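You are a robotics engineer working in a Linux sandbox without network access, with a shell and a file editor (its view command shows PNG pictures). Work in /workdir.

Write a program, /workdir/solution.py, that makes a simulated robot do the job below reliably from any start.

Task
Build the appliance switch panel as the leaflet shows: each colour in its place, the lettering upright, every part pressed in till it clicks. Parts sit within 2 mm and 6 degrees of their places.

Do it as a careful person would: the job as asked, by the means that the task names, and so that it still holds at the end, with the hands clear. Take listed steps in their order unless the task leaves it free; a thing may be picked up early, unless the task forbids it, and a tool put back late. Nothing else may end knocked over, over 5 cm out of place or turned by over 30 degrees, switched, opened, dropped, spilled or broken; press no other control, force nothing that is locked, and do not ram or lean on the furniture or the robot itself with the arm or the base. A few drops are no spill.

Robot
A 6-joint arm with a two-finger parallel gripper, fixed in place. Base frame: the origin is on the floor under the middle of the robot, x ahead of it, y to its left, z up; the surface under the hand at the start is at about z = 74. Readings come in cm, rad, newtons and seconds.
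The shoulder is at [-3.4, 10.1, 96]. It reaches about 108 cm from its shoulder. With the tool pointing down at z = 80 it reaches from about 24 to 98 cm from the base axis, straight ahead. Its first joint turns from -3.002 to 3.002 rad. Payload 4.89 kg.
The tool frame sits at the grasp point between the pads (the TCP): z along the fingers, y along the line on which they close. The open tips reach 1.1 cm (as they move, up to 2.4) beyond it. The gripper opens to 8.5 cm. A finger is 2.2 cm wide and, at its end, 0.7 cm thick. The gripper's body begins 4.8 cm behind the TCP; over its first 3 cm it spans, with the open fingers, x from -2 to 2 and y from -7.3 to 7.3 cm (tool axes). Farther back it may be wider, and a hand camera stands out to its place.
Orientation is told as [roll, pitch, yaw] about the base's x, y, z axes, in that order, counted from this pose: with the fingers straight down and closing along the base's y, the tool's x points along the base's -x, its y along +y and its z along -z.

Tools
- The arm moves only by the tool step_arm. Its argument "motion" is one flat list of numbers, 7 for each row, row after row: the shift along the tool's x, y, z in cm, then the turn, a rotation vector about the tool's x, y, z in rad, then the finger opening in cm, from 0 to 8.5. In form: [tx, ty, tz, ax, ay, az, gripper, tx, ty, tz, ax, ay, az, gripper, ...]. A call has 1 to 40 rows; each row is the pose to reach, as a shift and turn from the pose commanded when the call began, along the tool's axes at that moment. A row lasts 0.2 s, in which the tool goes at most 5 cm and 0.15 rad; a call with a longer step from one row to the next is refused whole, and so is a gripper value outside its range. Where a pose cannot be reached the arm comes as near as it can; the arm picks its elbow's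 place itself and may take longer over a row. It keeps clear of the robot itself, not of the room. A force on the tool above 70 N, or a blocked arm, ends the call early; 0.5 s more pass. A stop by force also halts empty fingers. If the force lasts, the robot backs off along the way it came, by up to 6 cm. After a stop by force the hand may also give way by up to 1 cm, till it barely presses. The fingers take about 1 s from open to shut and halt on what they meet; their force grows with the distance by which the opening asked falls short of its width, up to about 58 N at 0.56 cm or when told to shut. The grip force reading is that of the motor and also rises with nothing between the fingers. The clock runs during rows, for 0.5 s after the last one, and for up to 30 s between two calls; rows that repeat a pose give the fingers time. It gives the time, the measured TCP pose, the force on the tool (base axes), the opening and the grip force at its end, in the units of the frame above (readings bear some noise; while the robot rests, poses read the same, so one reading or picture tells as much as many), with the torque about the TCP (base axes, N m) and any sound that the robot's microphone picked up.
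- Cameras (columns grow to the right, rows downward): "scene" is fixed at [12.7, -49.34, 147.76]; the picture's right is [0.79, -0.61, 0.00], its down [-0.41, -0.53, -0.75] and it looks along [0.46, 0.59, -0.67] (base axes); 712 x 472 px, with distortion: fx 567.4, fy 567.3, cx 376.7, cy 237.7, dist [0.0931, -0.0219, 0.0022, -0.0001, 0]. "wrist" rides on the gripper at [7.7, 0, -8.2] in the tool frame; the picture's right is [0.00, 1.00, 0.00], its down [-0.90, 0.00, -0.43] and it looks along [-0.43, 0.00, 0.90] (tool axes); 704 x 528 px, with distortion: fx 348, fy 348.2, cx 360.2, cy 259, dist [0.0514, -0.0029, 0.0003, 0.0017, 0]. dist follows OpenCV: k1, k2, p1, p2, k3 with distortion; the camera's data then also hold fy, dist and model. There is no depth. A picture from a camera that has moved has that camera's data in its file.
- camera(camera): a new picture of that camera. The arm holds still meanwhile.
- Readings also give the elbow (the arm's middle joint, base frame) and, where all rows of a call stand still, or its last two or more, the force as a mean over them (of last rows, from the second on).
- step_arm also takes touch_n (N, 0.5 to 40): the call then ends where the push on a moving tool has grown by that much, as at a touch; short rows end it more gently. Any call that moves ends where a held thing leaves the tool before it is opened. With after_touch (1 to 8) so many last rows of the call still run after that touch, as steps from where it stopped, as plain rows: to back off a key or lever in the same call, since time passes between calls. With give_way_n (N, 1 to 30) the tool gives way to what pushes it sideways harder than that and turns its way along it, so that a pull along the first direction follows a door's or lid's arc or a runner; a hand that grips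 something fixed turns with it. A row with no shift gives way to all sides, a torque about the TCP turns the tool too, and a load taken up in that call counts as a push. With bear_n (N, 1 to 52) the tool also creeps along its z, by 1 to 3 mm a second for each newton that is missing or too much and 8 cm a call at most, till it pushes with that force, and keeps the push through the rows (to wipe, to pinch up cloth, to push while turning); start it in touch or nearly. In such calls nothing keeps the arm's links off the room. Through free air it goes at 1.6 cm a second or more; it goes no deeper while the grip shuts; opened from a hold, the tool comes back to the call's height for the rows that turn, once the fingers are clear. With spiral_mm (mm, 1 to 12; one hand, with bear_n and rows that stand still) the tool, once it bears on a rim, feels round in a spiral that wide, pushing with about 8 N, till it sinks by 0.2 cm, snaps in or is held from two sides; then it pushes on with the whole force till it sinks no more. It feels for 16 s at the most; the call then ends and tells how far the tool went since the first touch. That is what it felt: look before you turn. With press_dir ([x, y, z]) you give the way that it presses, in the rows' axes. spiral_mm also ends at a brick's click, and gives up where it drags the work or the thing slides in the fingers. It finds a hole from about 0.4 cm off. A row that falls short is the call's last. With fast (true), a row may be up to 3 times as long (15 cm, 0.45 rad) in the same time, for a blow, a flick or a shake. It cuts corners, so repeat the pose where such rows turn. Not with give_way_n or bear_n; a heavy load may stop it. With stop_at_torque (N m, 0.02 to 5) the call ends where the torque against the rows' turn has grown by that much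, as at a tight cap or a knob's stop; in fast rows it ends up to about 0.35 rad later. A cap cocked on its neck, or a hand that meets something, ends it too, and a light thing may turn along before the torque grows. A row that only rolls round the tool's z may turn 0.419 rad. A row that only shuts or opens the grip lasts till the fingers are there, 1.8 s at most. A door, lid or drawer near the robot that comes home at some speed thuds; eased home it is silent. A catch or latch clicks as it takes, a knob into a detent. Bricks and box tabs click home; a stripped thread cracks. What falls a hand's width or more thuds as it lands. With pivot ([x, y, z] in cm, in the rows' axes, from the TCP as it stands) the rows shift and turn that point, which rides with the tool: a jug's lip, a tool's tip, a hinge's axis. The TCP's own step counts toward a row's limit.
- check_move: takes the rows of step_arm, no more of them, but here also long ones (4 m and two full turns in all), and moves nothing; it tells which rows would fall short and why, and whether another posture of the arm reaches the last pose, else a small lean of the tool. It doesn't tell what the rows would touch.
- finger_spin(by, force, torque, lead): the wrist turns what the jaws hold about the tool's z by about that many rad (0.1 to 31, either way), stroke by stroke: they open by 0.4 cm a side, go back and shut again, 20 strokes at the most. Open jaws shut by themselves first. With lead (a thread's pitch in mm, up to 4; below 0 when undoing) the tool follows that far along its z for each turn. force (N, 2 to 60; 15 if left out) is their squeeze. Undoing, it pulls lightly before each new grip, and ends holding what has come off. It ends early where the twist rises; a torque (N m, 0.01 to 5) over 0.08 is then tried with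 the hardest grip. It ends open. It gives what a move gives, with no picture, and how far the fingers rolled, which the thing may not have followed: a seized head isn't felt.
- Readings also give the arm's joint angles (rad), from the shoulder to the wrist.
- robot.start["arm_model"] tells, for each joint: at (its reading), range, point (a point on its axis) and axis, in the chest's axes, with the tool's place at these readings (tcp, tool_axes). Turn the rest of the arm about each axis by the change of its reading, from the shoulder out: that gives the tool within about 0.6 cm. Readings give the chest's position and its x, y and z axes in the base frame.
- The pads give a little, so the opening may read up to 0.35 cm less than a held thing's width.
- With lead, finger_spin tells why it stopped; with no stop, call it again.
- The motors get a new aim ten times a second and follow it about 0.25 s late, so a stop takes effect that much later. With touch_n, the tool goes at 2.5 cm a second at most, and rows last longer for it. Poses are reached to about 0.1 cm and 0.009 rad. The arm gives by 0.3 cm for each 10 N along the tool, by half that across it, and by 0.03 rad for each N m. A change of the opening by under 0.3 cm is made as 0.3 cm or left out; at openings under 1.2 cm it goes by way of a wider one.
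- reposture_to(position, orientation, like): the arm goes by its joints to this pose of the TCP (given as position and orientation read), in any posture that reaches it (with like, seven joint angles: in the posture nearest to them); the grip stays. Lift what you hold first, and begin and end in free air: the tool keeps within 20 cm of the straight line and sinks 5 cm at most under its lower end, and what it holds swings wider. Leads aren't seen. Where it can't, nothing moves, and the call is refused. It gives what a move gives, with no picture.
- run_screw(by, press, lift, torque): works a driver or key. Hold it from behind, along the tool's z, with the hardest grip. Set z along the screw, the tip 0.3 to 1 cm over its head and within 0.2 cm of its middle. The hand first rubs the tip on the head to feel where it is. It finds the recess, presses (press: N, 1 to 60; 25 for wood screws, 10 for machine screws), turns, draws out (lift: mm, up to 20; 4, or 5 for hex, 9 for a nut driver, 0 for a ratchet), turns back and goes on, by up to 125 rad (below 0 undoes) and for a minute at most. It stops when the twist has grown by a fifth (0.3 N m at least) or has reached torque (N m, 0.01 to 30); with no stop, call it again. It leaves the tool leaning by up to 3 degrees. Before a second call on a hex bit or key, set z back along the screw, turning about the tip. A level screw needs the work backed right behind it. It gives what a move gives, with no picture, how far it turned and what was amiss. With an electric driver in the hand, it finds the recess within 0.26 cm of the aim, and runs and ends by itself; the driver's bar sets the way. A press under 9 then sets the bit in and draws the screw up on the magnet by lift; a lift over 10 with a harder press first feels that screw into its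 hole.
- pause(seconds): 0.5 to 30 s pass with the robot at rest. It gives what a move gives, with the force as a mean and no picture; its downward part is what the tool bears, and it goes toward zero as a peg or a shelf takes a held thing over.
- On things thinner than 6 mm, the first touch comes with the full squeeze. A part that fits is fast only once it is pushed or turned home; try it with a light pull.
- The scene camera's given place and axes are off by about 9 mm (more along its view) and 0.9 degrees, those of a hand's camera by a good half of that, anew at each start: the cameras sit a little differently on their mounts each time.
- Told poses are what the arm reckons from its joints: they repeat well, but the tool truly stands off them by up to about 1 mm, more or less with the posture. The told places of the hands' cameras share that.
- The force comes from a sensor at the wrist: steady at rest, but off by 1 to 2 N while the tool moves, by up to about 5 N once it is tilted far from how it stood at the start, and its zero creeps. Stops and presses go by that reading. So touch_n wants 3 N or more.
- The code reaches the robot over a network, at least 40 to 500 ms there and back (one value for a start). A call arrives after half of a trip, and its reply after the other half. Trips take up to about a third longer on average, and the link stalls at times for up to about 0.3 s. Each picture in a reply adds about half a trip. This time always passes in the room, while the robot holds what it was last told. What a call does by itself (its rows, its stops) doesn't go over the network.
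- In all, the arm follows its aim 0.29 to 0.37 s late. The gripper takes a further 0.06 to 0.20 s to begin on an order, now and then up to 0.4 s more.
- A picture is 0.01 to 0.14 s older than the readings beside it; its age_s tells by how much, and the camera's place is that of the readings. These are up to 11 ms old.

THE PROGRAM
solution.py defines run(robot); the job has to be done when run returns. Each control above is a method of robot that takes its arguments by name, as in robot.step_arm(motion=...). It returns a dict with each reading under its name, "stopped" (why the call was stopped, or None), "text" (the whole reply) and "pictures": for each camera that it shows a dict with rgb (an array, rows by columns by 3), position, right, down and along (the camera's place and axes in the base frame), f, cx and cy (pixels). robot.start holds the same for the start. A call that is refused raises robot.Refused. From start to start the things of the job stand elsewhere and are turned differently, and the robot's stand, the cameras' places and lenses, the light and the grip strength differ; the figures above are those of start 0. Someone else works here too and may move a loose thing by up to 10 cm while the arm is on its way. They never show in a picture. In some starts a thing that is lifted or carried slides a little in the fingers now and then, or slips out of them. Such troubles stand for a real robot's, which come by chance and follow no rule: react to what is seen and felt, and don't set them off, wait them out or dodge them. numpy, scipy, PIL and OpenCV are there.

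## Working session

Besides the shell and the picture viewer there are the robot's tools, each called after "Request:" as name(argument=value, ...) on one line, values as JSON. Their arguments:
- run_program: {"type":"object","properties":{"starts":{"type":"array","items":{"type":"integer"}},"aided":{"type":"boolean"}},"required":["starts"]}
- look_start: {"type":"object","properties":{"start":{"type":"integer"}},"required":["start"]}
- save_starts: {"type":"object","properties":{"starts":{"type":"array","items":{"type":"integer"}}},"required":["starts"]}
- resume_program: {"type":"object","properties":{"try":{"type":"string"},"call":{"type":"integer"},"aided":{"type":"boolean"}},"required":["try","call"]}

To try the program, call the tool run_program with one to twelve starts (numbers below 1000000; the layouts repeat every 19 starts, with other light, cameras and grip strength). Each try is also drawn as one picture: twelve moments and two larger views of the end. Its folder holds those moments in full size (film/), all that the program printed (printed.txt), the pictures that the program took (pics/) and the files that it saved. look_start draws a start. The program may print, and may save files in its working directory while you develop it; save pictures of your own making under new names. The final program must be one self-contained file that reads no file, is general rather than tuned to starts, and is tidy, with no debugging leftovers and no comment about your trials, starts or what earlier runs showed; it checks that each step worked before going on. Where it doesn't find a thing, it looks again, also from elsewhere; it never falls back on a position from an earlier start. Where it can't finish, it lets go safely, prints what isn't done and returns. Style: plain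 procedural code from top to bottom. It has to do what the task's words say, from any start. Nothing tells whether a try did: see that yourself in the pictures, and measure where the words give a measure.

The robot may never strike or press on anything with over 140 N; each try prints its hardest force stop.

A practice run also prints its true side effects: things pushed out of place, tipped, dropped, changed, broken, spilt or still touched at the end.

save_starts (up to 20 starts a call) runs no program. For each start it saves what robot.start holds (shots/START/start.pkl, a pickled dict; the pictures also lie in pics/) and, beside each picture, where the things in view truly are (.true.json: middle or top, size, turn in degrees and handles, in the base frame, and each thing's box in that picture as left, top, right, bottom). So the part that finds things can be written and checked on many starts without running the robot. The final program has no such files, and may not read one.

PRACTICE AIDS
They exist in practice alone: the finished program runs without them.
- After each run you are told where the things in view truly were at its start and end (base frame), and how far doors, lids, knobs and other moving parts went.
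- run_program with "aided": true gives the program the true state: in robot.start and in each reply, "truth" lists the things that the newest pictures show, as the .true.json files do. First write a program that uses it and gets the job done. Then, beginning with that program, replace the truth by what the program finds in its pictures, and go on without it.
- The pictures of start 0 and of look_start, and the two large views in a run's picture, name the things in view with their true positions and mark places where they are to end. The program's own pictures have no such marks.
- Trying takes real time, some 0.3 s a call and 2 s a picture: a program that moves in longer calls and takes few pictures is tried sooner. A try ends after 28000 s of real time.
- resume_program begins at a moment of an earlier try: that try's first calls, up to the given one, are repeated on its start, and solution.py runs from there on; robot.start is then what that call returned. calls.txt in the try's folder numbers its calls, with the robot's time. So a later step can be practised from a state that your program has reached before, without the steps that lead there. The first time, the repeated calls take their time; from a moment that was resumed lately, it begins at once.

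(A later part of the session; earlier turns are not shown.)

Request:
run_program(starts=[139,140,141,142,143,144,145,147,148,149])

```text
start 139: the program ran to its end; ended at 1146 s after 476 calls; force stops 0; side effects: none; picture: runs/034_start139/film.png
truly, at the start (base frame, cm): cable grommet middle [46.3, 37.4, 75.0], turned 156.0 degrees; cable grommet middle [65.0, 25.8, 75.0], turned 124.0 degrees; earth terminal block middle [69.8, 5.8, 74.7], turned 17.0 degrees; neutral terminal block middle [59.9, 23.5, 74.7], turned 134.0 degrees; grid frame middle [56.5, 36.0, 75.6], turned -90.0 degrees; oven switch module middle [45.5, 0.0, 75.2], turned 3.0 degrees; hob switch module middle [36.0, 10.9, 75.2], turned 169.0 degrees; fridge switch module middle [52.7, -37.6, 75.2], turned 75.0 degrees; dishwasher switch module middle [66.3, -29.3, 75.2], turned 80.0 degrees; dimmer module middle [55.4, -18.4, 75.2], turned -11.0 degrees; fan module middle [73.5, -30.6, 75.2], turned 138.0 degrees; microwave switch module middle [35.9, -6.2, 75.2], turned 139.0 degrees; fuse module middle [46.6, -9.1, 75.2], turned 18.0 degrees; cover plate middle [73.5, -17.0, 75.6], turned -90.0 degrees; fuse carrier middle [42.8, 17.4, 74.9], turned 96.0 degrees; control knob middle [71.9, 30.3, 74.7], turned -19.0 degrees
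truly, at the end (base frame, cm): grid frame middle [57.5, 6.0, 79.1], turned -90.0 degrees; oven switch module middle [60.6, 9.8, 79.3], turned -90.0 degrees; hob switch module middle [60.6, 7.3, 79.3], turned -90.0 degrees; fridge switch module middle [60.6, 4.8, 79.3], turned -90.0 degrees; dishwasher switch module middle [60.6, 2.2, 79.3], turned -90.0 degrees; dimmer module middle [54.4, 9.8, 79.6], turned -90.0 degrees; fan module middle [54.4, 7.3, 79.6], turned -90.0 degrees; microwave switch module middle [54.4, 4.8, 79.3], turned -90.0 degrees; fuse module middle [54.4, 2.2, 79.1], turned -90.0 degrees; cover plate middle [57.5, 6.0, 80.1], turned -91.0 degrees; fuse carrier middle [54.4, 2.2, 80.6], turned 90.0 degrees; control knob middle [54.4, 9.8, 81.5], turned 50.0 degrees; control knob middle [54.4, 7.3, 81.5], turned -174.0 degrees

start 140: the program ran to its end; ended at 956 s after 464 calls; force stops 0; side effects: none; picture: runs/034_start140/film.png
truly, at the start (base frame, cm): cable grommet middle [87.5, 33.2, 75.0], turned 7.0 degrees; cable grommet middle [87.2, 1.4, 75.0], turned 159.0 degrees; earth terminal block middle [86.5, 10.3, 74.7], turned 9.0 degrees; neutral terminal block middle [87.2, 37.3, 74.7], turned 14.0 degrees; grid frame middle [71.5, 36.0, 75.6], turned -90.0 degrees; oven switch module middle [92.9, -32.9, 75.2], turned 128.0 degrees; hob switch module middle [53.1, 7.2, 75.2], turned 23.0 degrees; fridge switch module middle [62.5, -32.7, 75.2], turned -124.0 degrees; dishwasher switch module middle [50.5, -23.0, 75.2], turned 145.0 degrees; dimmer module middle [70.8, -22.5, 75.2], turned -7.0 degrees; fan module middle [55.7, -11.0, 75.2], turned -143.0 degrees; microwave switch module middle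 [63.9, -8.8, 75.2], turned -127.0 degrees; fuse module middle [82.4, -32.6, 75.2], turned 7.0 degrees; cover plate middle [88.5, -17.0, 75.6], turned -90.0 degrees; fuse carrier middle [72.9, 22.6, 74.9], turned -4.0 degrees; control knob middle [55.8, 19.4, 74.7], turned 28.0 degrees
truly, at the end (base frame, cm): oven switch module middle [75.6, 9.8, 79.3], turned -90.0 degrees; hob switch module middle [75.6, 7.3, 79.3], turned -90.0 degrees; fridge switch module middle [75.6, 4.7, 79.3], turned -90.0 degrees; dishwasher switch module middle [75.6, 2.2, 79.3], turned -90.0 degrees; dimmer module middle [69.4, 9.8, 79.6], turned -90.0 degrees; fan module middle [69.4, 7.3, 79.6], turned -90.0 degrees; microwave switch module middle [69.4, 4.7, 79.3], turned -90.0 degrees; fuse module middle [69.4, 2.2, 79.1], turned -90.0 degrees; cover plate middle [72.5, 6.0, 80.1], turned -91.0 degrees; fuse carrier middle [69.4, 2.2, 80.6], turned -90.0 degrees; control knob middle [69.4, 7.3, 81.5], turned 91.0 degrees; control knob middle [69.4, 9.8, 81.5], turned -167.0 degrees

start 141: the program ran to its end; ended at 988 s after 483 calls; force stops 0; side effects: none; picture: runs/034_start141/film.png
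truly, at the start (base frame, cm): cable grommet middle [44.8, -3.7, 75.0], turned -37.0 degrees; cable grommet middle [62.6, 44.7, 75.0], turned 138.0 degrees; earth terminal block middle [74.6, 3.2, 74.7], turned 154.0 degrees; neutral terminal block middle [76.4, 35.2, 74.7], turned -154.0 degrees; grid frame middle [61.5, 31.0, 75.6], turned -90.0 degrees; oven switch module middle [43.6, -40.1, 75.2], turned 168.0 degrees; hob switch module middle [77.8, -1.9, 75.2], turned 179.0 degrees; fridge switch module middle [41.6, -16.0, 75.2], turned 31.0 degrees; dishwasher switch module middle [80.0, -8.7, 75.2], turned 59.0 degrees; dimmer module middle [71.9, -36.9, 75.2], turned -102.0 degrees; fan module middle [66.3, -23.2, 75.2], turned -179.0 degrees; microwave switch module middle [48.3, -12.5, 75.2], turned 21.0 degrees; fuse module middle [59.0, -15.7, 75.2], turned 25.0 degrees; cover plate middle [78.5, -22.0, 75.6], turned -90.0 degrees; fuse carrier middle [38.4, 19.8, 74.9], turned -28.0 degrees; control knob middle [75.8, 8.6, 74.7], turned -113.0 degrees
truly, at the end (base frame, cm): grid frame middle [62.5, 1.0, 79.1], turned -90.0 degrees; oven switch module middle [65.6, 4.8, 79.3], turned -90.0 degrees; hob switch module middle [65.6, 2.3, 79.3], turned -90.0 degrees; fridge switch module middle [65.6, -0.2, 79.3], turned -90.0 degrees; dishwasher switch module middle [65.6, -2.8, 79.3], turned -90.0 degrees; dimmer module middle [59.4, 4.8, 79.6], turned -89.0 degrees; fan module middle [59.4, 2.3, 79.6], turned -90.0 degrees; microwave switch module middle [59.4, -0.2, 79.3], turned -90.0 degrees; fuse module middle [59.4, -2.8, 79.1], turned -90.0 degrees; cover plate middle [62.5, 1.0, 80.1], turned -90.0 degrees; fuse carrier middle [59.4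, -2.8, 80.6], turned -89.0 degrees; control knob middle [59.4, 4.8, 81.5], turned -35.0 degrees; control knob middle [59.4, 2.3, 81.5], turned 127.0 degrees

start 142: the program ran to its end; ended at 1103 s after 455 calls; force stops 0; side effects: none; picture: runs/034_start142/film.png
truly, at the start (base frame, cm): cable grommet middle [78.5, 42.9, 75.0], turned -50.0 degrees; cable grommet middle [71.7, 27.6, 75.0], turned 91.0 degrees; earth terminal block middle [59.4, 18.8, 74.7], turned 178.0 degrees; neutral terminal block middle [75.2, 51.0, 74.7], turned -46.0 degrees; grid frame middle [61.5, 36.0, 75.6], turned -90.0 degrees; oven switch module middle [55.2, -23.8, 75.2], turned 66.0 degrees; hob switch module middle [35.0, -14.4, 75.2], turned 28.0 degrees; fridge switch module middle [57.9, -38.6, 75.2], turned 64.0 degrees; dishwasher switch module middle [46.3, -1.9, 75.2], turned 77.0 degrees; dimmer module middle [50.3, -9.3, 75.2], turned 11.0 degrees; fan module middle [62.8, -28.4, 75.2], turned 69.0 degrees; microwave switch module middle [38.2, -33.9, 75.2], turned 166.0 degrees; fuse module middle [74.2, -31.0, 75.2], turned -165.0 degrees; cover plate middle [78.5, -17.0, 75.6], turned -90.0 degrees; fuse carrier middle [73.5, 23.0, 74.9], turned 170.0 degrees; control knob middle [63.6, 51.3, 74.7], turned -168.0 degrees
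truly, at the end (base frame, cm): grid frame middle [62.5, 6.0, 79.1], turned -90.0 degrees; oven switch module middle [65.6, 9.8, 79.3], turned -90.0 degrees; hob switch module middle [65.6, 7.3, 79.3], turned -90.0 degrees; fridge switch module middle [65.6, 4.7, 79.3], turned -90.0 degrees; dishwasher switch module middle [65.6, 2.2, 79.3], turned -90.0 degrees; dimmer module middle [59.4, 9.8, 79.6], turned -90.0 degrees; fan module middle [59.4, 7.3, 79.6], turned -90.0 degrees; microwave switch module middle [59.4, 4.7, 79.3], turned -90.0 degrees; fuse module middle [59.4, 2.2, 79.1], turned -90.0 degrees; cover plate middle [62.5, 6.0, 80.1], turned -90.0 degrees; fuse carrier middle [59.4, 2.2, 80.6], turned 90.0 degrees; control knob middle [59.4, 7.3, 81.5], turned -104.0 degrees; control knob middle [59.4, 9.8, 81.5], turned -55.0 degrees

start 143: the program ran to its end; ended at 1071 s after 477 calls; force stops 0; side effects: none; picture: runs/034_start143/film.png
truly, at the start (base frame, cm): cable grommet middle [87.6, 2.9, 75.0], turned -158.0 degrees; cable grommet middle [56.5, 5.7, 75.0], turned -134.0 degrees; earth terminal block middle [69.9, -19.4, 74.7], turned 102.0 degrees; neutral terminal block middle [77.2, 10.1, 74.7], turned 109.0 degrees; grid frame middle [71.5, 26.0, 75.6], turned -90.0 degrees; oven switch module middle [62.5, -20.6, 75.2], turned -139.0 degrees; hob switch module middle [76.7, -22.1, 75.2], turned -88.0 degrees; fridge switch module middle [56.8, -14.1, 75.2], turned -74.0 degrees; dishwasher switch module middle [57.1, -7.2, 75.2], turned 13.0 degrees; dimmer module middle [61.0, -44.2, 75.2], turned 178.0 degrees; fan module middle [89.0, -5.7, 75.2], turned 26.0 degrees; microwave switch module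 middle [76.9, -29.0, 75.2], turned -41.0 degrees; fuse module middle [63.7, -50.4, 75.2], turned 48.0 degrees; cover plate middle [88.5, -27.0, 75.6], turned -90.0 degrees; fuse carrier middle [81.9, 19.4, 74.9], turned -39.0 degrees; control knob middle [64.6, 8.5, 74.7], turned 162.0 degrees
truly, at the end (base frame, cm): oven switch module middle [75.6, -0.2, 79.3], turned -90.0 degrees; hob switch module middle [75.6, -2.7, 79.3], turned -90.0 degrees; fridge switch module middle [75.6, -5.3, 79.3], turned -90.0 degrees; dishwasher switch module middle [75.6, -7.8, 79.3], turned -90.0 degrees; dimmer module middle [69.4, -0.2, 79.6], turned -90.0 degrees; fan module middle [69.4, -2.7, 79.6], turned -90.0 degrees; microwave switch module middle [69.4, -5.3, 79.3], turned -90.0 degrees; fuse module middle [69.4, -7.8, 79.1], turned -90.0 degrees; cover plate middle [72.5, -4.0, 80.1], turned -90.0 degrees; fuse carrier middle [69.4, -7.8, 80.6], turned -91.0 degrees; control knob middle [69.4, -0.2, 81.5], turned 166.0 degrees; control knob middle [69.4, -2.7, 81.5], turned 146.0 degrees

start 144: the program ran to its end; ended at 931 s after 451 calls; force stops 0; side effects: none; picture: runs/034_start144/film.png
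truly, at the start (base frame, cm): cable grommet middle [62.8, 27.0, 75.0], turned -132.0 degrees; cable grommet middle [81.0, 46.3, 75.0], turned 29.0 degrees; earth terminal block middle [83.3, 15.2, 74.7], turned 147.0 degrees; neutral terminal block middle [78.5, 28.9, 74.7], turned 124.0 degrees; grid frame middle [66.5, 41.0, 75.6], turned -90.0 degrees; oven switch module middle [51.4, -6.2, 75.2], turned -114.0 degrees; hob switch module middle [59.5, -2.9, 75.2], turned -77.0 degrees; fridge switch module middle [70.5, -8.9, 75.2], turned -121.0 degrees; dishwasher switch module middle [58.9, -31.2, 75.2], turned 130.0 degrees; dimmer module middle [68.8, -24.2, 75.2], turned 102.0 degrees; fan module middle [40.3, -11.8, 75.2], turned -71.0 degrees; microwave switch module middle [48.6, 7.0, 75.2], turned -64.0 degrees; fuse module middle [62.2, -22.3, 75.2], turned 40.0 degrees; cover plate middle [83.5, -12.0, 75.6], turned -90.0 degrees; fuse carrier middle [84.4, 9.0, 74.9], turned 101.0 degrees; control knob middle [85.6, 26.0, 74.7], turned 8.0 degrees
truly, at the end (base frame, cm): oven switch module middle [70.6, 14.8, 79.3], turned -90.0 degrees; hob switch module middle [70.6, 12.3, 79.3], turned -90.0 degrees; fridge switch module middle [70.6, 9.8, 79.3], turned -90.0 degrees; dishwasher switch module middle [70.6, 7.2, 79.3], turned -90.0 degrees; dimmer module middle [64.4, 14.8, 79.6], turned -90.0 degrees; fan module middle [64.4, 12.3, 79.6], turned -90.0 degrees; microwave switch module middle [64.4, 9.8, 79.3], turned -90.0 degrees; fuse module middle [64.4, 7.2, 79.1], turned -90.0 degrees; cover plate middle [67.5, 11.0, 80.1], turned -90.0 degrees; fuse carrier middle [64.4, 7.2, 80.6], turned 91.0 degrees; control knob middle [64.4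, 12.3, 81.5], turned 85.0 degrees; control knob middle [64.4, 14.8, 81.5], turned -129.0 degrees

start 145: the program ran to its end; ended at 1053 s after 481 calls; force stops 0; side effects: none; picture: runs/034_start145/film.png
truly, at the start (base frame, cm): cable grommet middle [81.2, 10.3, 75.0], turned -73.0 degrees; cable grommet middle [87.5, 10.1, 75.0], turned -7.0 degrees; earth terminal block middle [85.3, 49.2, 74.7], turned -111.0 degrees; neutral terminal block middle [62.8, 26.1, 74.7], turned -147.0 degrees; grid frame middle [66.5, 41.0, 75.6], turned -90.0 degrees; oven switch module middle [62.0, -7.5, 75.2], turned 90.0 degrees; hob switch module middle [64.2, -18.2, 75.2], turned 97.0 degrees; fridge switch module middle [84.3, -31.1, 75.2], turned 154.0 degrees; dishwasher switch module middle [52.6, 5.6, 75.2], turned 33.0 degrees; dimmer module middle [50.5, -9.1, 75.2], turned 138.0 degrees; fan module middle [66.2, -26.2, 75.2], turned 140.0 degrees; microwave switch module middle [86.3, 2.6, 75.2], turned -104.0 degrees; fuse module middle [70.1, -7.4, 75.2], turned 26.0 degrees; cover plate middle [83.5, -12.0, 75.6], turned -90.0 degrees; fuse carrier middle [76.4, 53.2, 74.9], turned -21.0 degrees; control knob middle [51.2, 15.1, 74.7], turned 132.0 degrees
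truly, at the end (base frame, cm): oven switch module middle [70.6, 14.8, 79.3], turned -90.0 degrees; hob switch module middle [70.6, 12.3, 79.3], turned -90.0 degrees; fridge switch module middle [70.6, 9.8, 79.3], turned -90.0 degrees; dishwasher switch module middle [70.6, 7.2, 79.3], turned -90.0 degrees; dimmer module middle [64.4, 14.8, 79.6], turned -90.0 degrees; fan module middle [64.4, 12.3, 79.6], turned -90.0 degrees; microwave switch module middle [64.4, 9.8, 79.3], turned -90.0 degrees; fuse module middle [64.4, 7.2, 79.1], turned -90.0 degrees; cover plate middle [67.5, 11.0, 80.1], turned -90.0 degrees; fuse carrier middle [64.4, 7.2, 80.6], turned -90.0 degrees; control knob middle [64.4, 14.8, 81.5], turned -145.0 degrees; control knob middle [64.4, 12.3, 81.5], turned -33.0 degrees

start 147: the program ran to its end; ended at 999 s after 457 calls; force stops 0; side effects: none; picture: runs/034_start147/film.png
truly, at the start (base frame, cm): cable grommet middle [75.7, 43.4, 75.0], turned -104.0 degrees; cable grommet middle [44.8, 11.6, 75.0], turned 162.0 degrees; earth terminal block middle [49.1, 26.0, 74.7], turned 177.0 degrees; neutral terminal block middle [74.7, 27.1, 74.7], turned 156.0 degrees; grid frame middle [61.5, 41.0, 75.6], turned -90.0 degrees; oven switch module middle [61.0, -12.1, 75.2], turned 12.0 degrees; hob switch module middle [64.0, -30.3, 75.2], turned -60.0 degrees; fridge switch module middle [76.5, 8.9, 75.2], turned -111.0 degrees; dishwasher switch module middle [47.6, 2.8, 75.2], turned 172.0 degrees; dimmer module middle [50.0, -6.9, 75.2], turned 63.0 degrees; fan module middle [35.7, -22.3, 75.2], turned 174.0 degrees; microwave switch module middle [41.9, -13.0, 75.2], turned -86.0 degrees; fuse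 module middle [66.9, -8.1, 75.2], turned 166.0 degrees; cover plate middle [78.5, -12.0, 75.6], turned -90.0 degrees; fuse carrier middle [74.5, 35.6, 74.9], turned 177.0 degrees; control knob middle [72.3, 50.4, 74.7], turned 163.0 degrees
truly, at the end (base frame, cm): oven switch module middle [65.6, 14.8, 79.3], turned -90.0 degrees; hob switch module middle [65.6, 12.3, 79.3], turned -90.0 degrees; fridge switch module middle [65.6, 9.7, 79.3], turned -90.0 degrees; dishwasher switch module middle [65.6, 7.2, 79.3], turned -90.0 degrees; dimmer module middle [59.4, 14.8, 79.6], turned -90.0 degrees; fan module middle [59.4, 12.3, 79.6], turned -90.0 degrees; microwave switch module middle [59.4, 9.7, 79.3], turned -90.0 degrees; fuse module middle [59.4, 7.2, 79.1], turned -90.0 degrees; cover plate middle [62.5, 11.0, 80.1], turned -90.0 degrees; fuse carrier middle [59.4, 7.2, 80.6], turned 90.0 degrees; control knob middle [59.4, 12.3, 81.5], turned -138.0 degrees; control knob middle [59.4, 14.8, 81.5], turned 154.0 degrees

start 148: the program ran to its end; ended at 972 s after 467 calls; force stops 0; side effects: none; picture: runs/034_start148/film.png
truly, at the start (base frame, cm): cable grommet middle [71.8, 1.8, 75.0], turned 72.0 degrees; cable grommet middle [61.8, -7.9, 75.0], turned -125.0 degrees; earth terminal block middle [69.8, 29.6, 74.7], turned 117.0 degrees; neutral terminal block middle [69.9, 18.1, 74.7], turned -151.0 degrees; grid frame middle [56.5, 36.0, 75.6], turned -90.0 degrees; oven switch module middle [47.8, -15.1, 75.2], turned 97.0 degrees; hob switch module middle [47.6, -28.6, 75.2], turned -22.0 degrees; fridge switch module middle [54.8, -22.7, 75.2], turned 174.0 degrees; dishwasher switch module middle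 [50.9, 21.0, 75.2], turned 51.0 degrees; dimmer module middle [36.0, 2.0, 75.2], turned -59.0 degrees; fan module middle [71.6, -3.7, 75.2], turned 94.0 degrees; microwave switch module middle [54.9, -13.7, 75.2], turned -145.0 degrees; fuse module middle [49.1, -35.5, 75.2], turned -26.0 degrees; cover plate middle [73.5, -17.0, 75.6], turned -90.0 degrees; fuse carrier middle [44.2, 2.6, 74.9], turned 138.0 degrees; control knob middle [74.8, 15.9, 74.7], turned 73.0 degrees
truly, at the end (base frame, cm): grid frame middle [57.5, 6.0, 79.1], turned -90.0 degrees; oven switch module middle [60.6, 9.8, 79.3], turned -90.0 degrees; hob switch module middle [60.6, 7.3, 79.3], turned -90.0 degrees; fridge switch module middle [60.6, 4.8, 79.3], turned -90.0 degrees; dishwasher switch module middle [60.6, 2.2, 79.3], turned -90.0 degrees; dimmer module middle [54.4, 9.8, 79.6], turned -90.0 degrees; fan module middle [54.4, 7.3, 79.6], turned -90.0 degrees; microwave switch module middle [54.4, 4.8, 79.3], turned -90.0 degrees; fuse module middle [54.4, 2.2, 79.1], turned -90.0 degrees; cover plate middle [57.5, 6.0, 80.1], turned -90.0 degrees; fuse carrier middle [54.4, 2.2, 80.6], turned 90.0 degrees; control knob middle [54.4, 9.8, 81.5], turned 158.0 degrees; control knob middle [54.4, 7.3, 81.5], turned -145.0 degrees

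start 149: the program ran to its end; ended at 1019 s after 487 calls; force stops 0; side effects: none; picture: runs/034_start149/film.png
truly, at the start (base frame, cm): cable grommet middle [77.7, 38.1, 75.0], turned -22.0 degrees; cable grommet middle [85.0, 18.9, 75.0], turned -117.0 degrees; earth terminal block middle [79.5, 18.1, 74.7], turned -115.0 degrees; neutral terminal block middle [57.7, 24.7, 74.7], turned -172.0 degrees; grid frame middle [66.5, 41.0, 75.6], turned -90.0 degrees; oven switch module middle [59.5, -11.9, 75.2], turned -155.0 degrees; hob switch module middle [51.3, 6.8, 75.2], turned -165.0 degrees; fridge switch module middle [69.9, -32.8, 75.2], turned -171.0 degrees; dishwasher switch module middle [49.9, -11.5, 75.2], turned -53.0 degrees; dimmer module middle [64.6, -25.5, 75.2], turned 113.0 degrees; fan module middle [42.2, -6.6, 75.2], turned 150.0 degrees; microwave switch module middle [68.1, -6.0, 75.2], turned 137.0 degrees; fuse module middle [80.6, 25.0, 75.2], turned 30.0 degrees; cover plate middle [83.5, -12.0, 75.6], turned -90.0 degrees; fuse carrier middle [70.3, 61.1, 74.9], turned 96.0 degrees; control knob middle [81.4, 11.6, 74.7], turned -35.0 degrees
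truly, at the end (base frame, cm): oven switch module middle [70.6, 14.8, 79.3], turned -89.0 degrees; hob switch module middle [70.6, 12.3, 79.3], turned -90.0 degrees; fridge switch module middle [70.6, 9.8, 79.3], turned -90.0 degrees; dishwasher switch module middle [70.6, 7.2, 79.3], turned -89.0 degrees; dimmer module middle [64.4, 14.8, 79.6], turned -89.0 degrees; fan module middle [64.4, 12.3, 79.6], turned -90.0 degrees; microwave switch module middle [64.4, 9.7, 79.3], turned -90.0 degrees; fuse module middle [64.4, 7.2, 79.1], turned -90.0 degrees; cover plate middle [67.5, 11.0, 80.1], turned -90.0 degrees; fuse carrier middle [64.4, 7.2, 80.6], turned 90.0 degrees; control knob middle [64.4, 14.8, 81.5], turned 55.0 degrees; control knob middle [64.4, 12.3, 81.5], turned 148.0 degrees
```

```bash
cd /workdir && md5sum solution.py dev/keep/final_v3.py && ls runs | grep 034 && ls runs/034_start139 && for d in runs/034_start*; do echo "== $d"; cat $d/printed.txt | head -20; ls $d/pics | wc -l; done
```

```text
dd2aa61ccfc7fbcc425530f6366a8442  solution.py
dd2aa61ccfc7fbcc425530f6366a8442  dev/keep/final_v3.py
034_start139
034_start140
034_start141
034_start142
034_start143
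034_start144
034_start145
034_start147
034_start148
034_start149
calls.txt
film
film.png
pics
printed.txt
solution.py
== runs/034_start139
158
== runs/034_start140
156
== runs/034_start141
168
== runs/034_start142
156
== runs/034_start143
160
== runs/034_start144
154
== runs/034_start145
158
== runs/034_start147
154
== runs/034_start148
164
== runs/034_start149
170
```

```bash
cd /workdir && sed -n 1,80p dev/replay.py; head -30 runs/034_start139/calls.txt | cut -c1-250
```

```text
exec(open('/workdir/dev/env.py').read())
import json,os
def pics(run):
    out=[]
    for f in sorted(glob.glob(f'/workdir/runs/{run}/pics/*_wrist.json')):
        p=json.load(open(f)); p['rgb']=cv2.imread(f[:-4]+'png')[...,::-1].copy(); p['n']=int(os.path.basename(f).split('_')[0]); out.append(p)
    return sorted(out,key=lambda p:p['n'])
def mk(p,w=8.5):
    v=make_view(p,w)
    if state['cast'] is None: state['cast']=colour_cast(v)
    v['evidence']=colour_evidence(v); return v
def setup(run):
    d=pickle.load(open(sorted(glob.glob('/workdir/runs/024_start51/d*_view.pkl'))[0],'rb'))['state']
    state.update(mount=d['mount'],arm=d['arm'],skew=np.zeros(6),cast=None,fixed=[],loose=[],wanted=None,mid_light=0.36,surveys=0,held=None)
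    P=pics(run); v=mk(P[1]); box=search_flat([v],BOX,np.array([62,5,TABLE+1.5]),35)
    state['box'],m=calibrate([mk(p) for p in P[2:8]],box); state['fixed']=[{'name':'box','pose':state['box']}]
    print('box',state['box'][:3,3],m,state['skew'],'cast',state['cast']); return P
1 2.1 s step_arm
2 2.6 s camera
3 6.2 s step_arm
4 6.6 s camera
5 11.2 s step_arm
6 11.7 s camera
7 15.5 s step_arm
8 15.9 s camera
9 22.1 s step_arm
10 22.6 s camera
11 27.2 s step_arm
12 27.6 s camera
13 31.0 s step_arm
14 31.4 s camera
15 39.5 s step_arm
16 40.0 s camera
17 43.3 s step_arm
18 43.7 s camera
19 46.9 s step_arm
20 47.3 s camera
21 50.6 s step_arm
22 51.1 s camera
23 54.6 s step_arm
24 55.1 s camera
25 58.4 s step_arm
26 58.8 s camera
27 62.0 s step_arm
28 62.6 s camera
29 65.8 s step_arm
30 66.3 s camera
```

```bash
cd /workdir && grep -n "^def \|^[A-Z_]* = " solution.py | sed -n 1,200p; sed -n '/^def run(/,$p' solution.py
```

```text
18:DOWN = np.diag([-1.0, 1.0, -1.0])
19:DEG = np.pi / 180
20:TABLE = 74.0
21:TRIES = 8
36:TROUBLE = Stuck, ValueError, cv2.error
41:def rot(vector):
45:def rotvec(R):
49:def pose(p=(0, 0, 0), R=np.eye(3)):
55:def inv(T):
59:def apply(T, points):
63:def shifted(T, by):
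67:def spun(T, angle):
72:def nudged(T, v):
77:def difference(A, B):
82:def norm(v):
86:def unit(v):
90:def wrap(angle):
94:def lattice(*axes):
100:def solid(colour, *levels, at=(0, 0)):
122:def brick(colour, x0, x1, y0, y1, z0, z1):
127:def contains(body, points, margin=0.0):
131:def shape(solids, gap=0.25):
150:def box_shape():
165:def plate_solids(colour, half, bar, rail, end, thick, notch=0.0):
176:def module_shape(colour, top):
187:def block_shape(colour):
192:BOX = box_shape()
193:BOX_FLOOR = shape([body for body in BOX["solids"] if body["colour"] in ("hole", "green", "blue")])
194:LEAFLET_FOOT = shape([brick("pale", 0, 3, -21, 21, 0, 0.1), brick("table", -3, 0, -24, 24, 0, 0.1),
196:SHAPES = {
219:PLATES = ("frame", "cover")
220:MODULES = ("oven", "hob", "fridge", "dishwasher", "dimmer", "fan", "microwave", "fuse")
221:ROCKERS = ("oven", "hob", "fridge", "dishwasher", "microwave")
222:ROUND = ("grommet", "knob")
223:SMALL = MODULES + ROUND + ("earth block", "neutral block", "carrier")
226:STEPS = [
239:FITTING = {
250:ASIDES = {"frame": [0, -1.5, 1.5, -3, 3], "cover": [0, -1.5, -3]}
255:def read_arm_model(start):
268:def forward(q):
279:def bearing(p):
284:def lean_and_yaw(T):
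293:def joints_for(T):
313:def reported_pose(reply):
317:def between(A, B, step, turn=0.13):
329:def move(*targets, opening=None, step=4.0, **options):
359:def true_up():
368:def finger_reach(opening):
373:def finger_outlines(opening):
387:def camera_pose(view, skew):
391:def project(view, points):
402:def pixels(view, points):
406:def on_level(view, uv, height):
415:def paint(canvas, uv, value=1):
420:def block_out(view, pieces, margin=3):
432:def make_view(picture, opening):
443:def sample(image, uv):
449:def in_picture(view, uv, border=5):
459:def hidden(solids, points, eye):
470:def visible_edges(view, model, M):
482:def find_edges(view, uv, normals, reach):
498:def best_shift(view, model, T, span, depths=(0,)):
520:def fit(pairs, poses, spread, reaches):
550:def fit_pose(views, model, T, spread, reaches=(3, 2, 1.5, 1, 1)):
558:def fit_in_hand(view, model, T, spread):
565:def as_seen(view, model, T):
575:def calibrate(views, box):
602:COLOURS = {
616:TINTS = {name: SHAPES[name]["solids"][2 if name in MODULES else 0]["colour"] for name in SMALL + PLATES}
617:ALIKE = {"wood": ["wood", "pale", "brown"], "hole": ["hole", "dark", "brown"], "dark": ["dark", "hole"],
621:def hue_axes(colour):
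625:TABLE_CHROMA = hue_axes("table")[:, 0] * COLOURS["table"][1]
628:def chroma_and_light(image):
633:def colour_cast(view):
642:def colour_evidence(view):
662:def middle(model):
666:def radius(model):
670:def standing(model, R):
675:def resting(model, up):
684:def rests(name):
700:RESTS = {name: rests(name) for name in SMALL}
703:def turned_about(T, point, angle):
707:def window(view, centre, half, cells):
719:def stamp(maps, model, uv, eye_height):
739:def correlate(patch, model, T):
749:def plan_view(views, centre, half, colours, cell=0.35):
763:def search_flat(views, model, centre, span, turns=(-180, 180)):
778:def find_plate(views, name, centre, span):
788:def end_odds(view, name, T):
801:def search(view, names, centre, span):
829:def crossing(starts, ends):
838:def search_freely(views, name, centre, span):
876:def outlines(name, T):
880:def silhouette(view, name, T):
887:def share_in_sight(view, name, T):
891:def head_lightness(view, T):
900:def peaks(density):
906:def in_reach(point):
912:def small_parts(view, centre, reach):
941:def hand_balls(opening):
952:def obstacles(but=None):
964:def distances(points, blocks):
973:def clearance(T, opening, blocks, load=()):
985:def load_points():
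992:def raised(T, height):
996:def route(target, opening):
1013:def go(*targets, **options):
1018:def travel(target, opening=None):
1027:def rise(by):
1039:def place(thing):
1043:def apart(a, b):
1047:def inside_box(points):
1051:def without(view, things, margin=1):
1055:def take_view():
1062:def view_pose(point, distance, yaw, pitch):
1068:def look_at(point, distance, turn=0.0):
1081:def find_box():
1104:def forget(thing):
1108:def named(name, things):
1112:def note_plate(views, name, centre, span):
1126:def name_pale_modules():
1137:def lamp_contrast(view, T):
1144:def upright(thing):
1148:def tell_ends(view, part, twins=()):
1160:def note_small_parts(view, centre, reach, close=False):
1183:def note(name, view, centre, close):
1190:def unexplained(view, name):
1213:def densest(views, centre, span):
1221:def odd_spots(views, name):
1235:def find_astray(name, spots):
1261:def survey():
1283:def confirm(guess, turn):
1301:def in_surplus(thing):
1306:def recheck_surplus():
1316:def locate(name):
1345:def grip_pose(tips, closing, approach, width):
1350:def poses_alike(part):
1359:def fitting_grips(part):
1368:def widest(name, axis):
1376:def leaning_grip(name, T, closing, lean, turn):
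1390:def level_axes(T, axes, slope):
1394:def turning_grips(part):
1416:def shifting_grips(part):
1435:def swing(A, B):
1439:def best_grip(part, grips):
1458:def next_grip(part):
1463:def feel_down(target, force=5, fine=0.3, last=1.2, up=Z):
1470:def pick(part, grip):
1500:def check_hold(width):
1505:def release(play):
1514:def landing(rest, shunned):
1543:def put_down(rest):
1559:def way_out(part, blocks):
1571:def drag(part):
1592:def make_room(part):
1606:def fetch(name, home):
1625:def panel_shape():
1638:def find_held(view):
1651:def line_up(home, panel):
1679:def push(lowest, limit):
1690:def press_home(name, home):
1707:def insert(home, panel):
1732:def fitted():
1736:def refasten():
1748:def recover():
1764:def fit_part(name, home):
1788:def withdraw():
1799:def run(robot):
def run(robot):
    tool, picture = reported_pose(robot.start), robot.start["pictures"]["wrist"]
    camera = pose(picture["position"], np.c_[picture["right"], picture["down"], picture["along"]])
    state.update(robot=robot, reply=robot.start, tool=tool, aim=tool, opening=8.5, mount=inv(tool) @ camera,
                 fixed=[], loose=[], held=None, wanted=None, surveys=0, clicked=False, latched=0)
    read_arm_model(robot.start)
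    steps = list(STEPS)
    try:
        find_box()
        survey()
        while steps:
            fit_part(*steps[0])
            steps.pop(0)
            with suppress(*TROUBLE):
                refasten()
    except TROUBLE as error:
        print(f"Stopped at the {steps[0][0]}: {error}. Not fitted: {', '.join(name for name, _ in steps)}.")
    if state["latched"] < len(fitted()):
        print("A part was heard to pop out of its seat and has not clicked in again.")
    withdraw()
```

View /workdir/runs/034_start139/film.png

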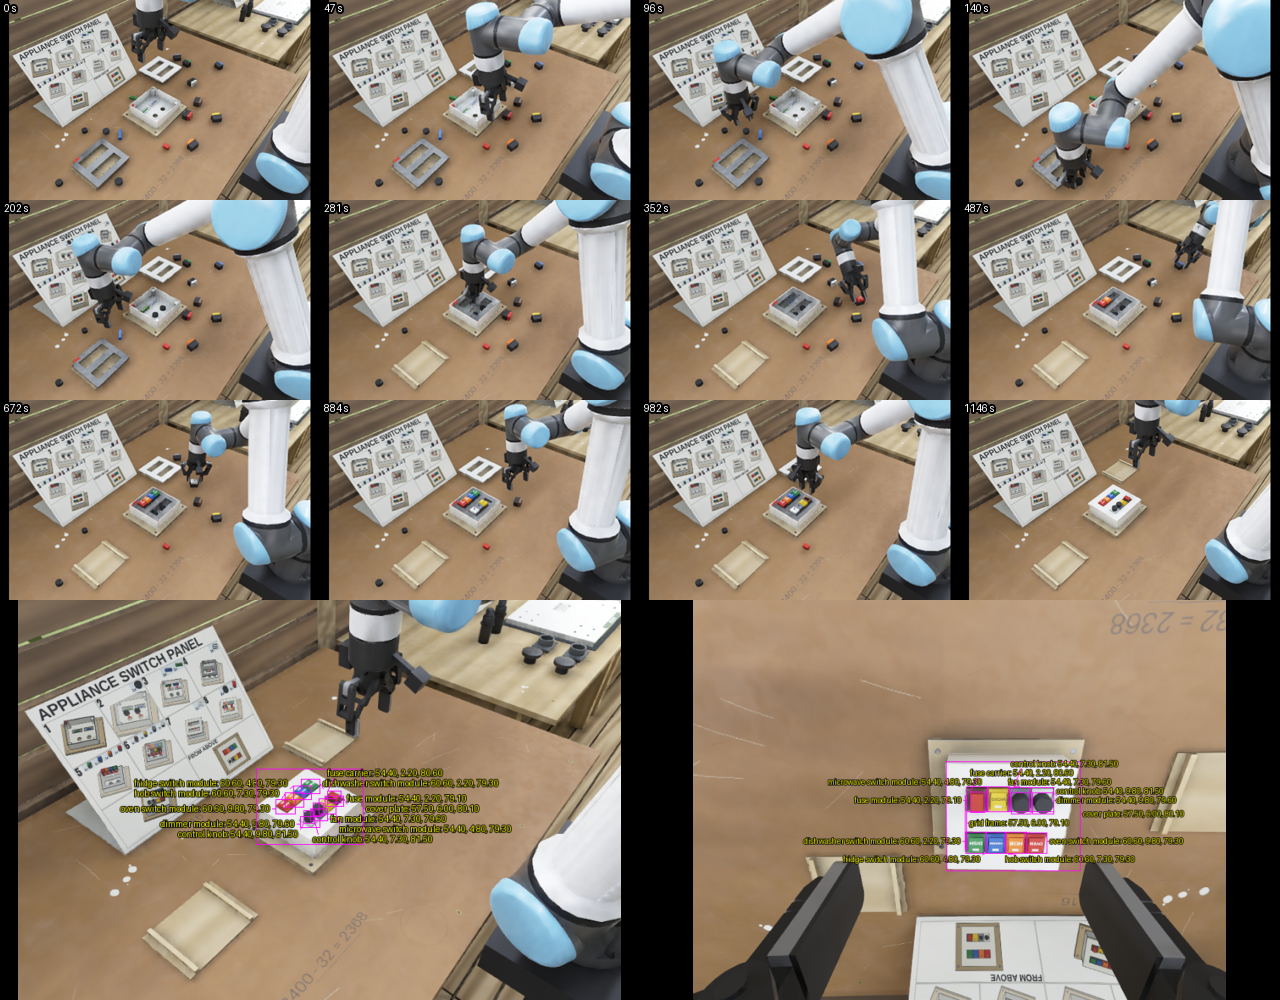

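```bash
cd /workdir && sed -n 186,252p solution.py; sed -n 1463,1512p solution.py; sed -n 1606,1800p solution.py; ls runs/034_start139/pics | head -20; ls runs/034_start139/film; cat runs/034_start139/pics/002_wrist.json
```

```text
def block_shape(colour):
    screws = [solid("yellow", (1.38, 0.25), (1.405, 0.25), at=(0, y)) for y in (-1.35, -0.45, 0.45, 1.35)]
    return shape([solid(colour, (0, 0.5, 1.9), (0.25, 0.6, 2.0), (1.4, 0.6, 2.0)), *screws], 0.12)


BOX = box_shape()
BOX_FLOOR = shape([body for body in BOX["solids"] if body["colour"] in ("hole", "green", "blue")])
LEAFLET_FOOT = shape([brick("pale", 0, 3, -21, 21, 0, 0.1), brick("table", -3, 0, -24, 24, 0, 0.1),
                      brick("table", 0, 3, 21, 24, 0, 0.1), brick("table", 0, 3, -24, -21, 0, 0.1)], 2)
SHAPES = {
    "box": BOX,
    "stand": shape([brick("wood", -6.3, 6.3, -8.2, 8.2, 0, 1.0)], 2),
    "leaflet": shape([brick("pale", 0.55 * z, 20, -22.3, 22.3, z, z + 2) for z in range(0, 28, 2)], 9),
    "grommet": shape([solid("dark", (0, 0.78), (0.4, 0.98), (0.81, 1.0)),
                      solid("dark", (0.81, 1.25), (1.72, 1.25), (2.03, 0.9))], 0.12),
    "earth block": block_shape("green"),
    "neutral block": block_shape("blue"),
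    "frame": shape(plate_solids("pale", 6.95, 1.26, 4.95, 5.01, 0.8, notch=1.23)
                   + [brick("red", 5.8, 6.8, 3.57, 5.6, 0.78, 0.81)], 0.5),
    "oven": module_shape("red", "rocker"),
    "hob": module_shape("orange", "rocker"),
    "fridge": module_shape("blue", "rocker"),
    "dishwasher": module_shape("green", "rocker"),
    "dimmer": module_shape("pale", "spindle"),
    "fan": module_shape("pale", "spindle"),
    "microwave": module_shape("yellow", "rocker"),
    "fuse": module_shape("brown", "pocket"),
    "cover": shape(plate_solids("pale", 7.5, 1.53, 4.69, 5.14, 0.8), 0.5),
    "knob": shape([solid("dark", (0, 1.05), (1.32, 1.05), (1.4, 0.9))], 0.12),
    "carrier": shape([solid("red", (0, 0.93, 0.45), (0.31, 1.06, 0.6), (1.15, 1.06, 0.6)),
                      solid("red", (1.15, 1.2, 0.8), (1.33, 1.2, 0.8), (1.88, 1.115, 0.73))], 0.12),
}
PLATES = ("frame", "cover")
MODULES = ("oven", "hob", "fridge", "dishwasher", "dimmer", "fan", "microwave", "fuse")
ROCKERS = ("oven", "hob", "fridge", "dishwasher", "microwave")
ROUND = ("grommet", "knob")
SMALL = MODULES + ROUND + ("earth block", "neutral block", "carrier")

# The leaflet's steps: each part with its place in the box's frame.
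STEPS = [
    ("grommet", (-2, 2.4, 0.7)), ("grommet", (-2, -2.4, 0.7)),
    ("earth block", (3, 2.8, 1.5)), ("neutral block", (3, -2.8, 1.5)),
    ("frame", (0, 0, 4.7)),
    *[(name, (3.12 if i < 4 else -3.1, 3.8 - 2.533 * (i % 4), 5.5)) for i, name in enumerate(MODULES)],
    ("cover", (0, 0, 5.67)),
    ("knob", (-3.1, 3.8, 6.76)), ("knob", (-3.1, 1.27, 6.76)),
    ("carrier", (-3.1, -3.8, 5.65)),
]

# How a part is held for fitting, across its x: the width there and the point between the fingertips.
# Then heights over its place: where it is lined up, where it would meet the rim of its seat, and
# below which it is inside that seat.
FITTING = {
    "grommet": {"width": 2.5, "tips": (0, 0, 1.05), "hover": 3.0, "rim": 0.8, "inside": 0.55},
    "earth block": {"width": 1.2, "tips": (0, 0, 0.62), "hover": 2.5, "rim": 0.4, "inside": 0.26},
    "neutral block": {"width": 1.2, "tips": (0, 0, 0.62), "hover": 2.5, "rim": 0.4, "inside": 0.26},
    "frame": {"width": 3.52, "tips": (0, 0, 0.17), "hover": 2.2, "rim": 0.8, "inside": 0.36},
    **dict.fromkeys(MODULES, {"width": 3.0, "tips": (0, 0, 0.35), "hover": 4.8, "rim": 2.0, "inside": 1.78}),
    "cover": {"width": 3.06, "tips": (0, -0.4, 0.3), "hover": 2.9, "rim": 1.0, "inside": 0.33},
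    "knob": {"width": 2.1, "tips": (0, 0, 0.5), "hover": 2.2, "rim": 0.85, "inside": 0.55},
    "carrier": {"width": 2.38, "tips": (0, 0, 1.2), "hover": 3.2, "rim": 1.0, "inside": 0.9},
}
# Where along its middle bar a plate can be held; on the cover, the fingers have to miss the spindles.
ASIDES = {"frame": [0, -1.5, 1.5, -3, 3], "cover": [0, -1.5, -3]}


def feel_down(target, force=5, fine=0.3, last=1.2, up=Z):
    """Straight down to a pose, in fine steps for the last part; False if something is touched on the way."""
    true_up()
    rows = between(state["aim"], shifted(target, up * np.clip(state["aim"][2, 3] - target[2, 3], 0, last)), 0.5)
    return move(*rows, *between(rows[-1], target, fine), target, touch_n=force)


def pick(part, grip):
    """Takes hold of a part and lifts it. One that is to be fitted is first viewed between the fingers."""
    tool, model = grip["tool"], SHAPES[part["name"]]
    up = unit(Z - tool[:3, 1] * tool[2, 1])
    travel(shifted(tool, 5 * up), grip["opening"])
    if not feel_down(tool, up=up):
        if state["tool"][2, 3] > tool[2, 3] + 0.25:
            raise Stuck("the fingers met something")
        go(shifted(state["aim"], 0.15 * Z))
    go(state["aim"], opening=0)
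    width = state["reply"]["width"]
    under, over = (0.7, 0.3) if "rest" in grip else (0.22, 0.14)
    if not max(0.9, grip["width"] - under) < width < grip["width"] + over:
        raise Stuck("the fingers did not close on it")
    held = {**part, "pose": inv(tool) @ grip["part"]}
    held["pose"][[0, 2], 3] = (inv(state["tool"]) @ grip["part"])[[0, 2], 3]
    if "rest" not in grip:
        view = take_view()
        held["pose"][0, 3] = fit_in_hand(view, model, held["pose"], [0.1, 0.08, 0.02, 0.003, 0.003, 0.01])[0][0, 3]
        held["look"] = as_seen(view, model, view["tool"] @ held["pose"])
    forget(part)
    state["held"] = held
    if not move(shifted(state["aim"], 1.5 * Z), step=0.5, touch_n=25) and state["reply"]["width"] > 0.8:
        state["loose"].append(release(1.2))
        raise Stuck("it is held fast")
    check_hold(width)
    rise(2.5)
    check_hold(width)


def check_hold(width):
    if state["reply"]["width"] < width - 0.5:
        raise Stuck("it slipped out of the fingers")


def release(play):
    """Opens the fingers by so much and lifts the hand clear; returns the part as it was left."""
    held, state["held"] = state["held"], None
    part = held and {**held, "pose": state["tool"] @ held["pose"]}
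    go(state["aim"], opening=state["reply"]["width"] + play)
    rise(5)
    return part

def fetch(name, home):
    """Gets a part of that name into the hand, held for fitting, unless it already lies in its seat."""
    for _ in range(7):
        part = locate(name)
        grip = next_grip(part)
        if grip is None:
            if upright(part) and apart(place(part), apply(state["box"], home)) < 0.5:
                return
            make_room(part)
            continue
        pick(part, grip)
        if upright(part):
            return
        put_down(grip["rest"])
    raise Stuck("it could not be set upright")


# ---------------------------------------------------------------- fitting parts

def panel_shape():
    """The box with all that is fitted in it so far, as one shape."""
    solids = list(BOX["solids"])
    for thing in fitted():
        home = np.array(thing["home"])
        for body in SHAPES[thing["name"]]["solids"]:
            edges, planes = body["edges"].copy(), body["planes"].copy()
            edges[:, :2] += home
            planes[:, 3] += planes[:, :3] @ home
            solids.append({**body, "corners": body["corners"] + home, "edges": edges, "planes": planes})
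    return shape(solids, 0.4)


def find_held(view):
    """The held part's pose in the tool frame and its match. It may have slid or swung between the pads."""
    model, expected = state["held"]["look"], state["held"]["pose"]
    options = [fit_in_hand(view, model, expected, [0.08, 0.01, 0.06, 0.002, 0.01, 0.003])]
    for degrees in (0, 8, -8, 18, -18) if options[0][1] < 0.75 else ():
        T = view["tool"] @ nudged(expected, np.r_[0, 0, 0, Y * degrees * DEG])
        T = inv(view["tool"]) @ best_shift(view, model, T, 0.9, (-0.5, 0, 0.5))
        T[1, 3] = expected[1, 3]
        T, match = fit_in_hand(view, model, T, [0.3, 0.01, 0.3, 0.002, 0.08, 0.003])
        options.append((T, match - 0.15))
    return max(options, key=lambda option: option[1])


def line_up(home, panel):
    """Hovers over the part's place and works out, from part and panel in one picture, the tool pose
    that takes it home."""
    held = state["held"]
    name, box, width = held["name"], state["box"], state["reply"]["width"]
    turns = (0,) if name in MODULES + PLATES else (0, np.pi)
    turn = min(turns, key=lambda turn: swing(spun(box @ pose(home), turn) @ inv(held["pose"]), state["aim"]))
    goal = spun(box @ pose(home), turn) @ inv(held["pose"])
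    travel(shifted(goal, Z * FITTING[name]["hover"]))
    for _ in range(3):
        check_hold(width)
        view = take_view()
        held["pose"], match = find_held(view)
        view = block_out(view, outlines(name, view["tool"] @ held["pose"]), 3)
        box, panel_match = fit_pose([view], panel, state["box"], [0.12, 0.12, 0.08, 0.002, 0.002, 0.005])
        if match < 0.35 or panel_match < 0.35:
            raise Stuck("part and panel could not be made out together")
        earlier, goal = goal, spun(box @ pose(home), turn) @ inv(held["pose"])
        slide = apply(held["pose"], FITTING[name]["tips"])[2] - finger_reach(width)
        if norm(lean_and_yaw(goal)[:2]) > 8 * DEG or abs(slide) > 0.35:
            raise Stuck("it has slid in the fingers")
        change = difference(goal, earlier)
        if norm(change[:3]) < 0.4 and norm(change[3:]) < 3 * DEG:
            break
        go(*[shifted(goal, Z * FITTING[name]["hover"])] * 2, touch_n=6)
    return goal


def push(lowest, limit):
    """Pushes down in small steps till a click, till the force reaches the limit, or till the tool has
    sunk to the lowest height; then eases off."""
    for _ in range(12):
        if state["clicked"] or state["reply"]["wrist_force"][2] > limit or state["tool"][2, 3] < lowest:
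            break
        if not move(shifted(state["aim"], -0.35 * Z), step=0.18):
            break
    move(raised(state["aim"], state["tool"][2, 3]), step=0.5)


def press_home(name, home):
    """Presses on a part with the shut fingertips. A plate that hangs on its seat's rim is first rubbed
    round till it drops in."""
    goal = state["box"] @ pose(home) @ grip_pose(SHAPES[name]["corners"][:, 2].max() * Z, Y, -Z, 0)
    inside, rim = goal[2, 3] + FITTING[name]["inside"], FITTING[name]["rim"]
    travel(shifted(goal, 4 * Z), 0)
    feel_down(shifted(goal, -0.2 * Z), fine=0.2, last=rim + 0.6)
    for sizes in (np.linspace(0.05, 0.2, 24), np.linspace(0.2, 0.3, 36)):
        if name in PLATES and inside < state["tool"][2, 3] < goal[2, 3] + rim + 0.2:
            centre = pose([*goal[:2, 3], state["aim"][2, 3]], goal[:3, :3])
            circles = [shifted(centre, rot(Z * 30 * DEG * i) @ X * size) for i, size in enumerate(sizes)]
            move(*circles, centre, centre, bear_n=4)
    if state["tool"][2, 3] < inside:
        push(goal[2, 3] - 0.3, 52)
    rise(4)


def insert(home, panel):
    """Puts the held part into its seat, pushes it in as far as the grip allows and lets go."""
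    name = state["held"]["name"]
    rim, inside = FITTING[name]["rim"], FITTING[name]["inside"]
    if name == "cover":  # the fingers in its windows come down on the rockers, so it is let go there
        inside = rim + 0.25
    for attempt in range(3):
        goal = line_up(home, panel)
        feel_down(shifted(goal, -0.1 * Z), force=7, fine=0.15, last=rim + 0.45)
        check_hold(FITTING[name]["width"])
        height = state["tool"][2, 3] - goal[2, 3]
        if height < inside:
            break
        if attempt and height < rim + 0.3:
            move(state["aim"], state["aim"], bear_n=22, spiral_mm=3)
            if state["clicked"] or state["tool"][2, 3] - goal[2, 3] < inside:
                break
        rise(1.5)
    else:
        raise Stuck("it does not go into its seat")
    if name != "cover":
        push(goal[2, 3] - 0.12, 38)
    state["loose"].append(release(0.7))


def fitted():
    return [thing for thing in state["fixed"] if "home" in thing]


def refasten():
    """A push on one part can pop another out of its seat. While a pop has not been answered by a click,
    presses on the uppermost plate and on the parts fitted after it."""
    plate, layer = [], []
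    for thing in fitted():
        plate, layer = ([thing], []) if thing["name"] in PLATES else (plate, [thing] + layer)
    for thing in plate + layer + plate:
        if state["latched"] < len(fitted()):
            state["clicked"] = False
            press_home(thing["name"], thing["home"])


def recover():
    """After a step that failed: sets down what is held, or notes where it fell, and lifts the hand."""
    held = state["held"]
    state["aim"] = state["tool"]
    if held and state["reply"]["width"] > 0.8:
        rise(3)
        put_down(resting(SHAPES[held["name"]], (state["tool"] @ held["pose"])[2, :3]))
    elif held:
        state["held"] = None
        spot = state["tool"][:3, 3] * [1, 1, 0] + Z * (TABLE + 1)
        state["loose"].append({**held, "pose": pose(spot), "sight": 1})
        rise(3)
    else:
        release(1.2 if state["opening"] == 0 else 0)


def fit_part(name, home):
    """Fetches one part and presses it into its place till it clicks, with fresh tries after mishaps."""
    panel, state["surveys"] = panel_shape(), 0
    for state["mishaps"] in range(TRIES):
        try:
            if state["mishaps"]:
                recover()
            fetch(name, home)
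            state["clicked"] = False
            if state["held"]:
                insert(home, panel)
            if not state["clicked"]:
                press_home(name, home)
            if not state["clicked"]:
                raise Stuck("it did not click")
            break
        except TROUBLE:
            if state["mishaps"] == TRIES - 1:
                raise
    seated = {"name": name, "pose": state["box"] @ pose(home), "home": home}
    state["loose"] = [thing for thing in state["loose"] if apart(place(thing), place(seated)) > 2]
    state["fixed"].append(seated)


def withdraw():
    """Lets go of whatever is still held and takes the hand up, clear of the work."""
    with suppress(*TROUBLE):
        recover()
    with suppress(*TROUBLE):
        if state["held"]:
            feel_down(pose([*state["tool"][:2, 3], TABLE], state["tool"][:3, :3]))
            release(1.4)
        travel(pose((48, state["tool"][1, 3] / 2, TABLE + 28), DOWN), 8.5)


def run(robot):
    tool, picture = reported_pose(robot.start), robot.start["pictures"]["wrist"]
000_scene.json
000_scene.png
000_wrist.json
000_wrist.png
002_wrist.json
002_wrist.png
005_wrist.json
005_wrist.png
007_wrist.json
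007_wrist.png
010_wrist.json
010_wrist.png
013_wrist.json
013_wrist.png
016_wrist.json
016_wrist.png
018_wrist.json
018_wrist.png
021_wrist.json
021_wrist.png
00_0s.png
01_47s.png
02_96s.png
03_140s.png
04_202s.png
05_281s.png
06_352s.png
07_487s.png
08_672s.png
09_884s.png
10_982s.png
11_1146s.png
{"position": [41.6, 5.12, 121.35], "right": [-0.0011, 1.0, -0.0031], "down": [0.9638, 0.0018, 0.2667], "along": [0.2667, -0.0027, -0.9638], "f": 348.0, "cx": 360.2, "cy": 259.0, "fy": 348.2, "dist": [0.0514, -0.0029, 0.0003, 0.0017, 0], "model": "radial", "age_s": 0.023}
```

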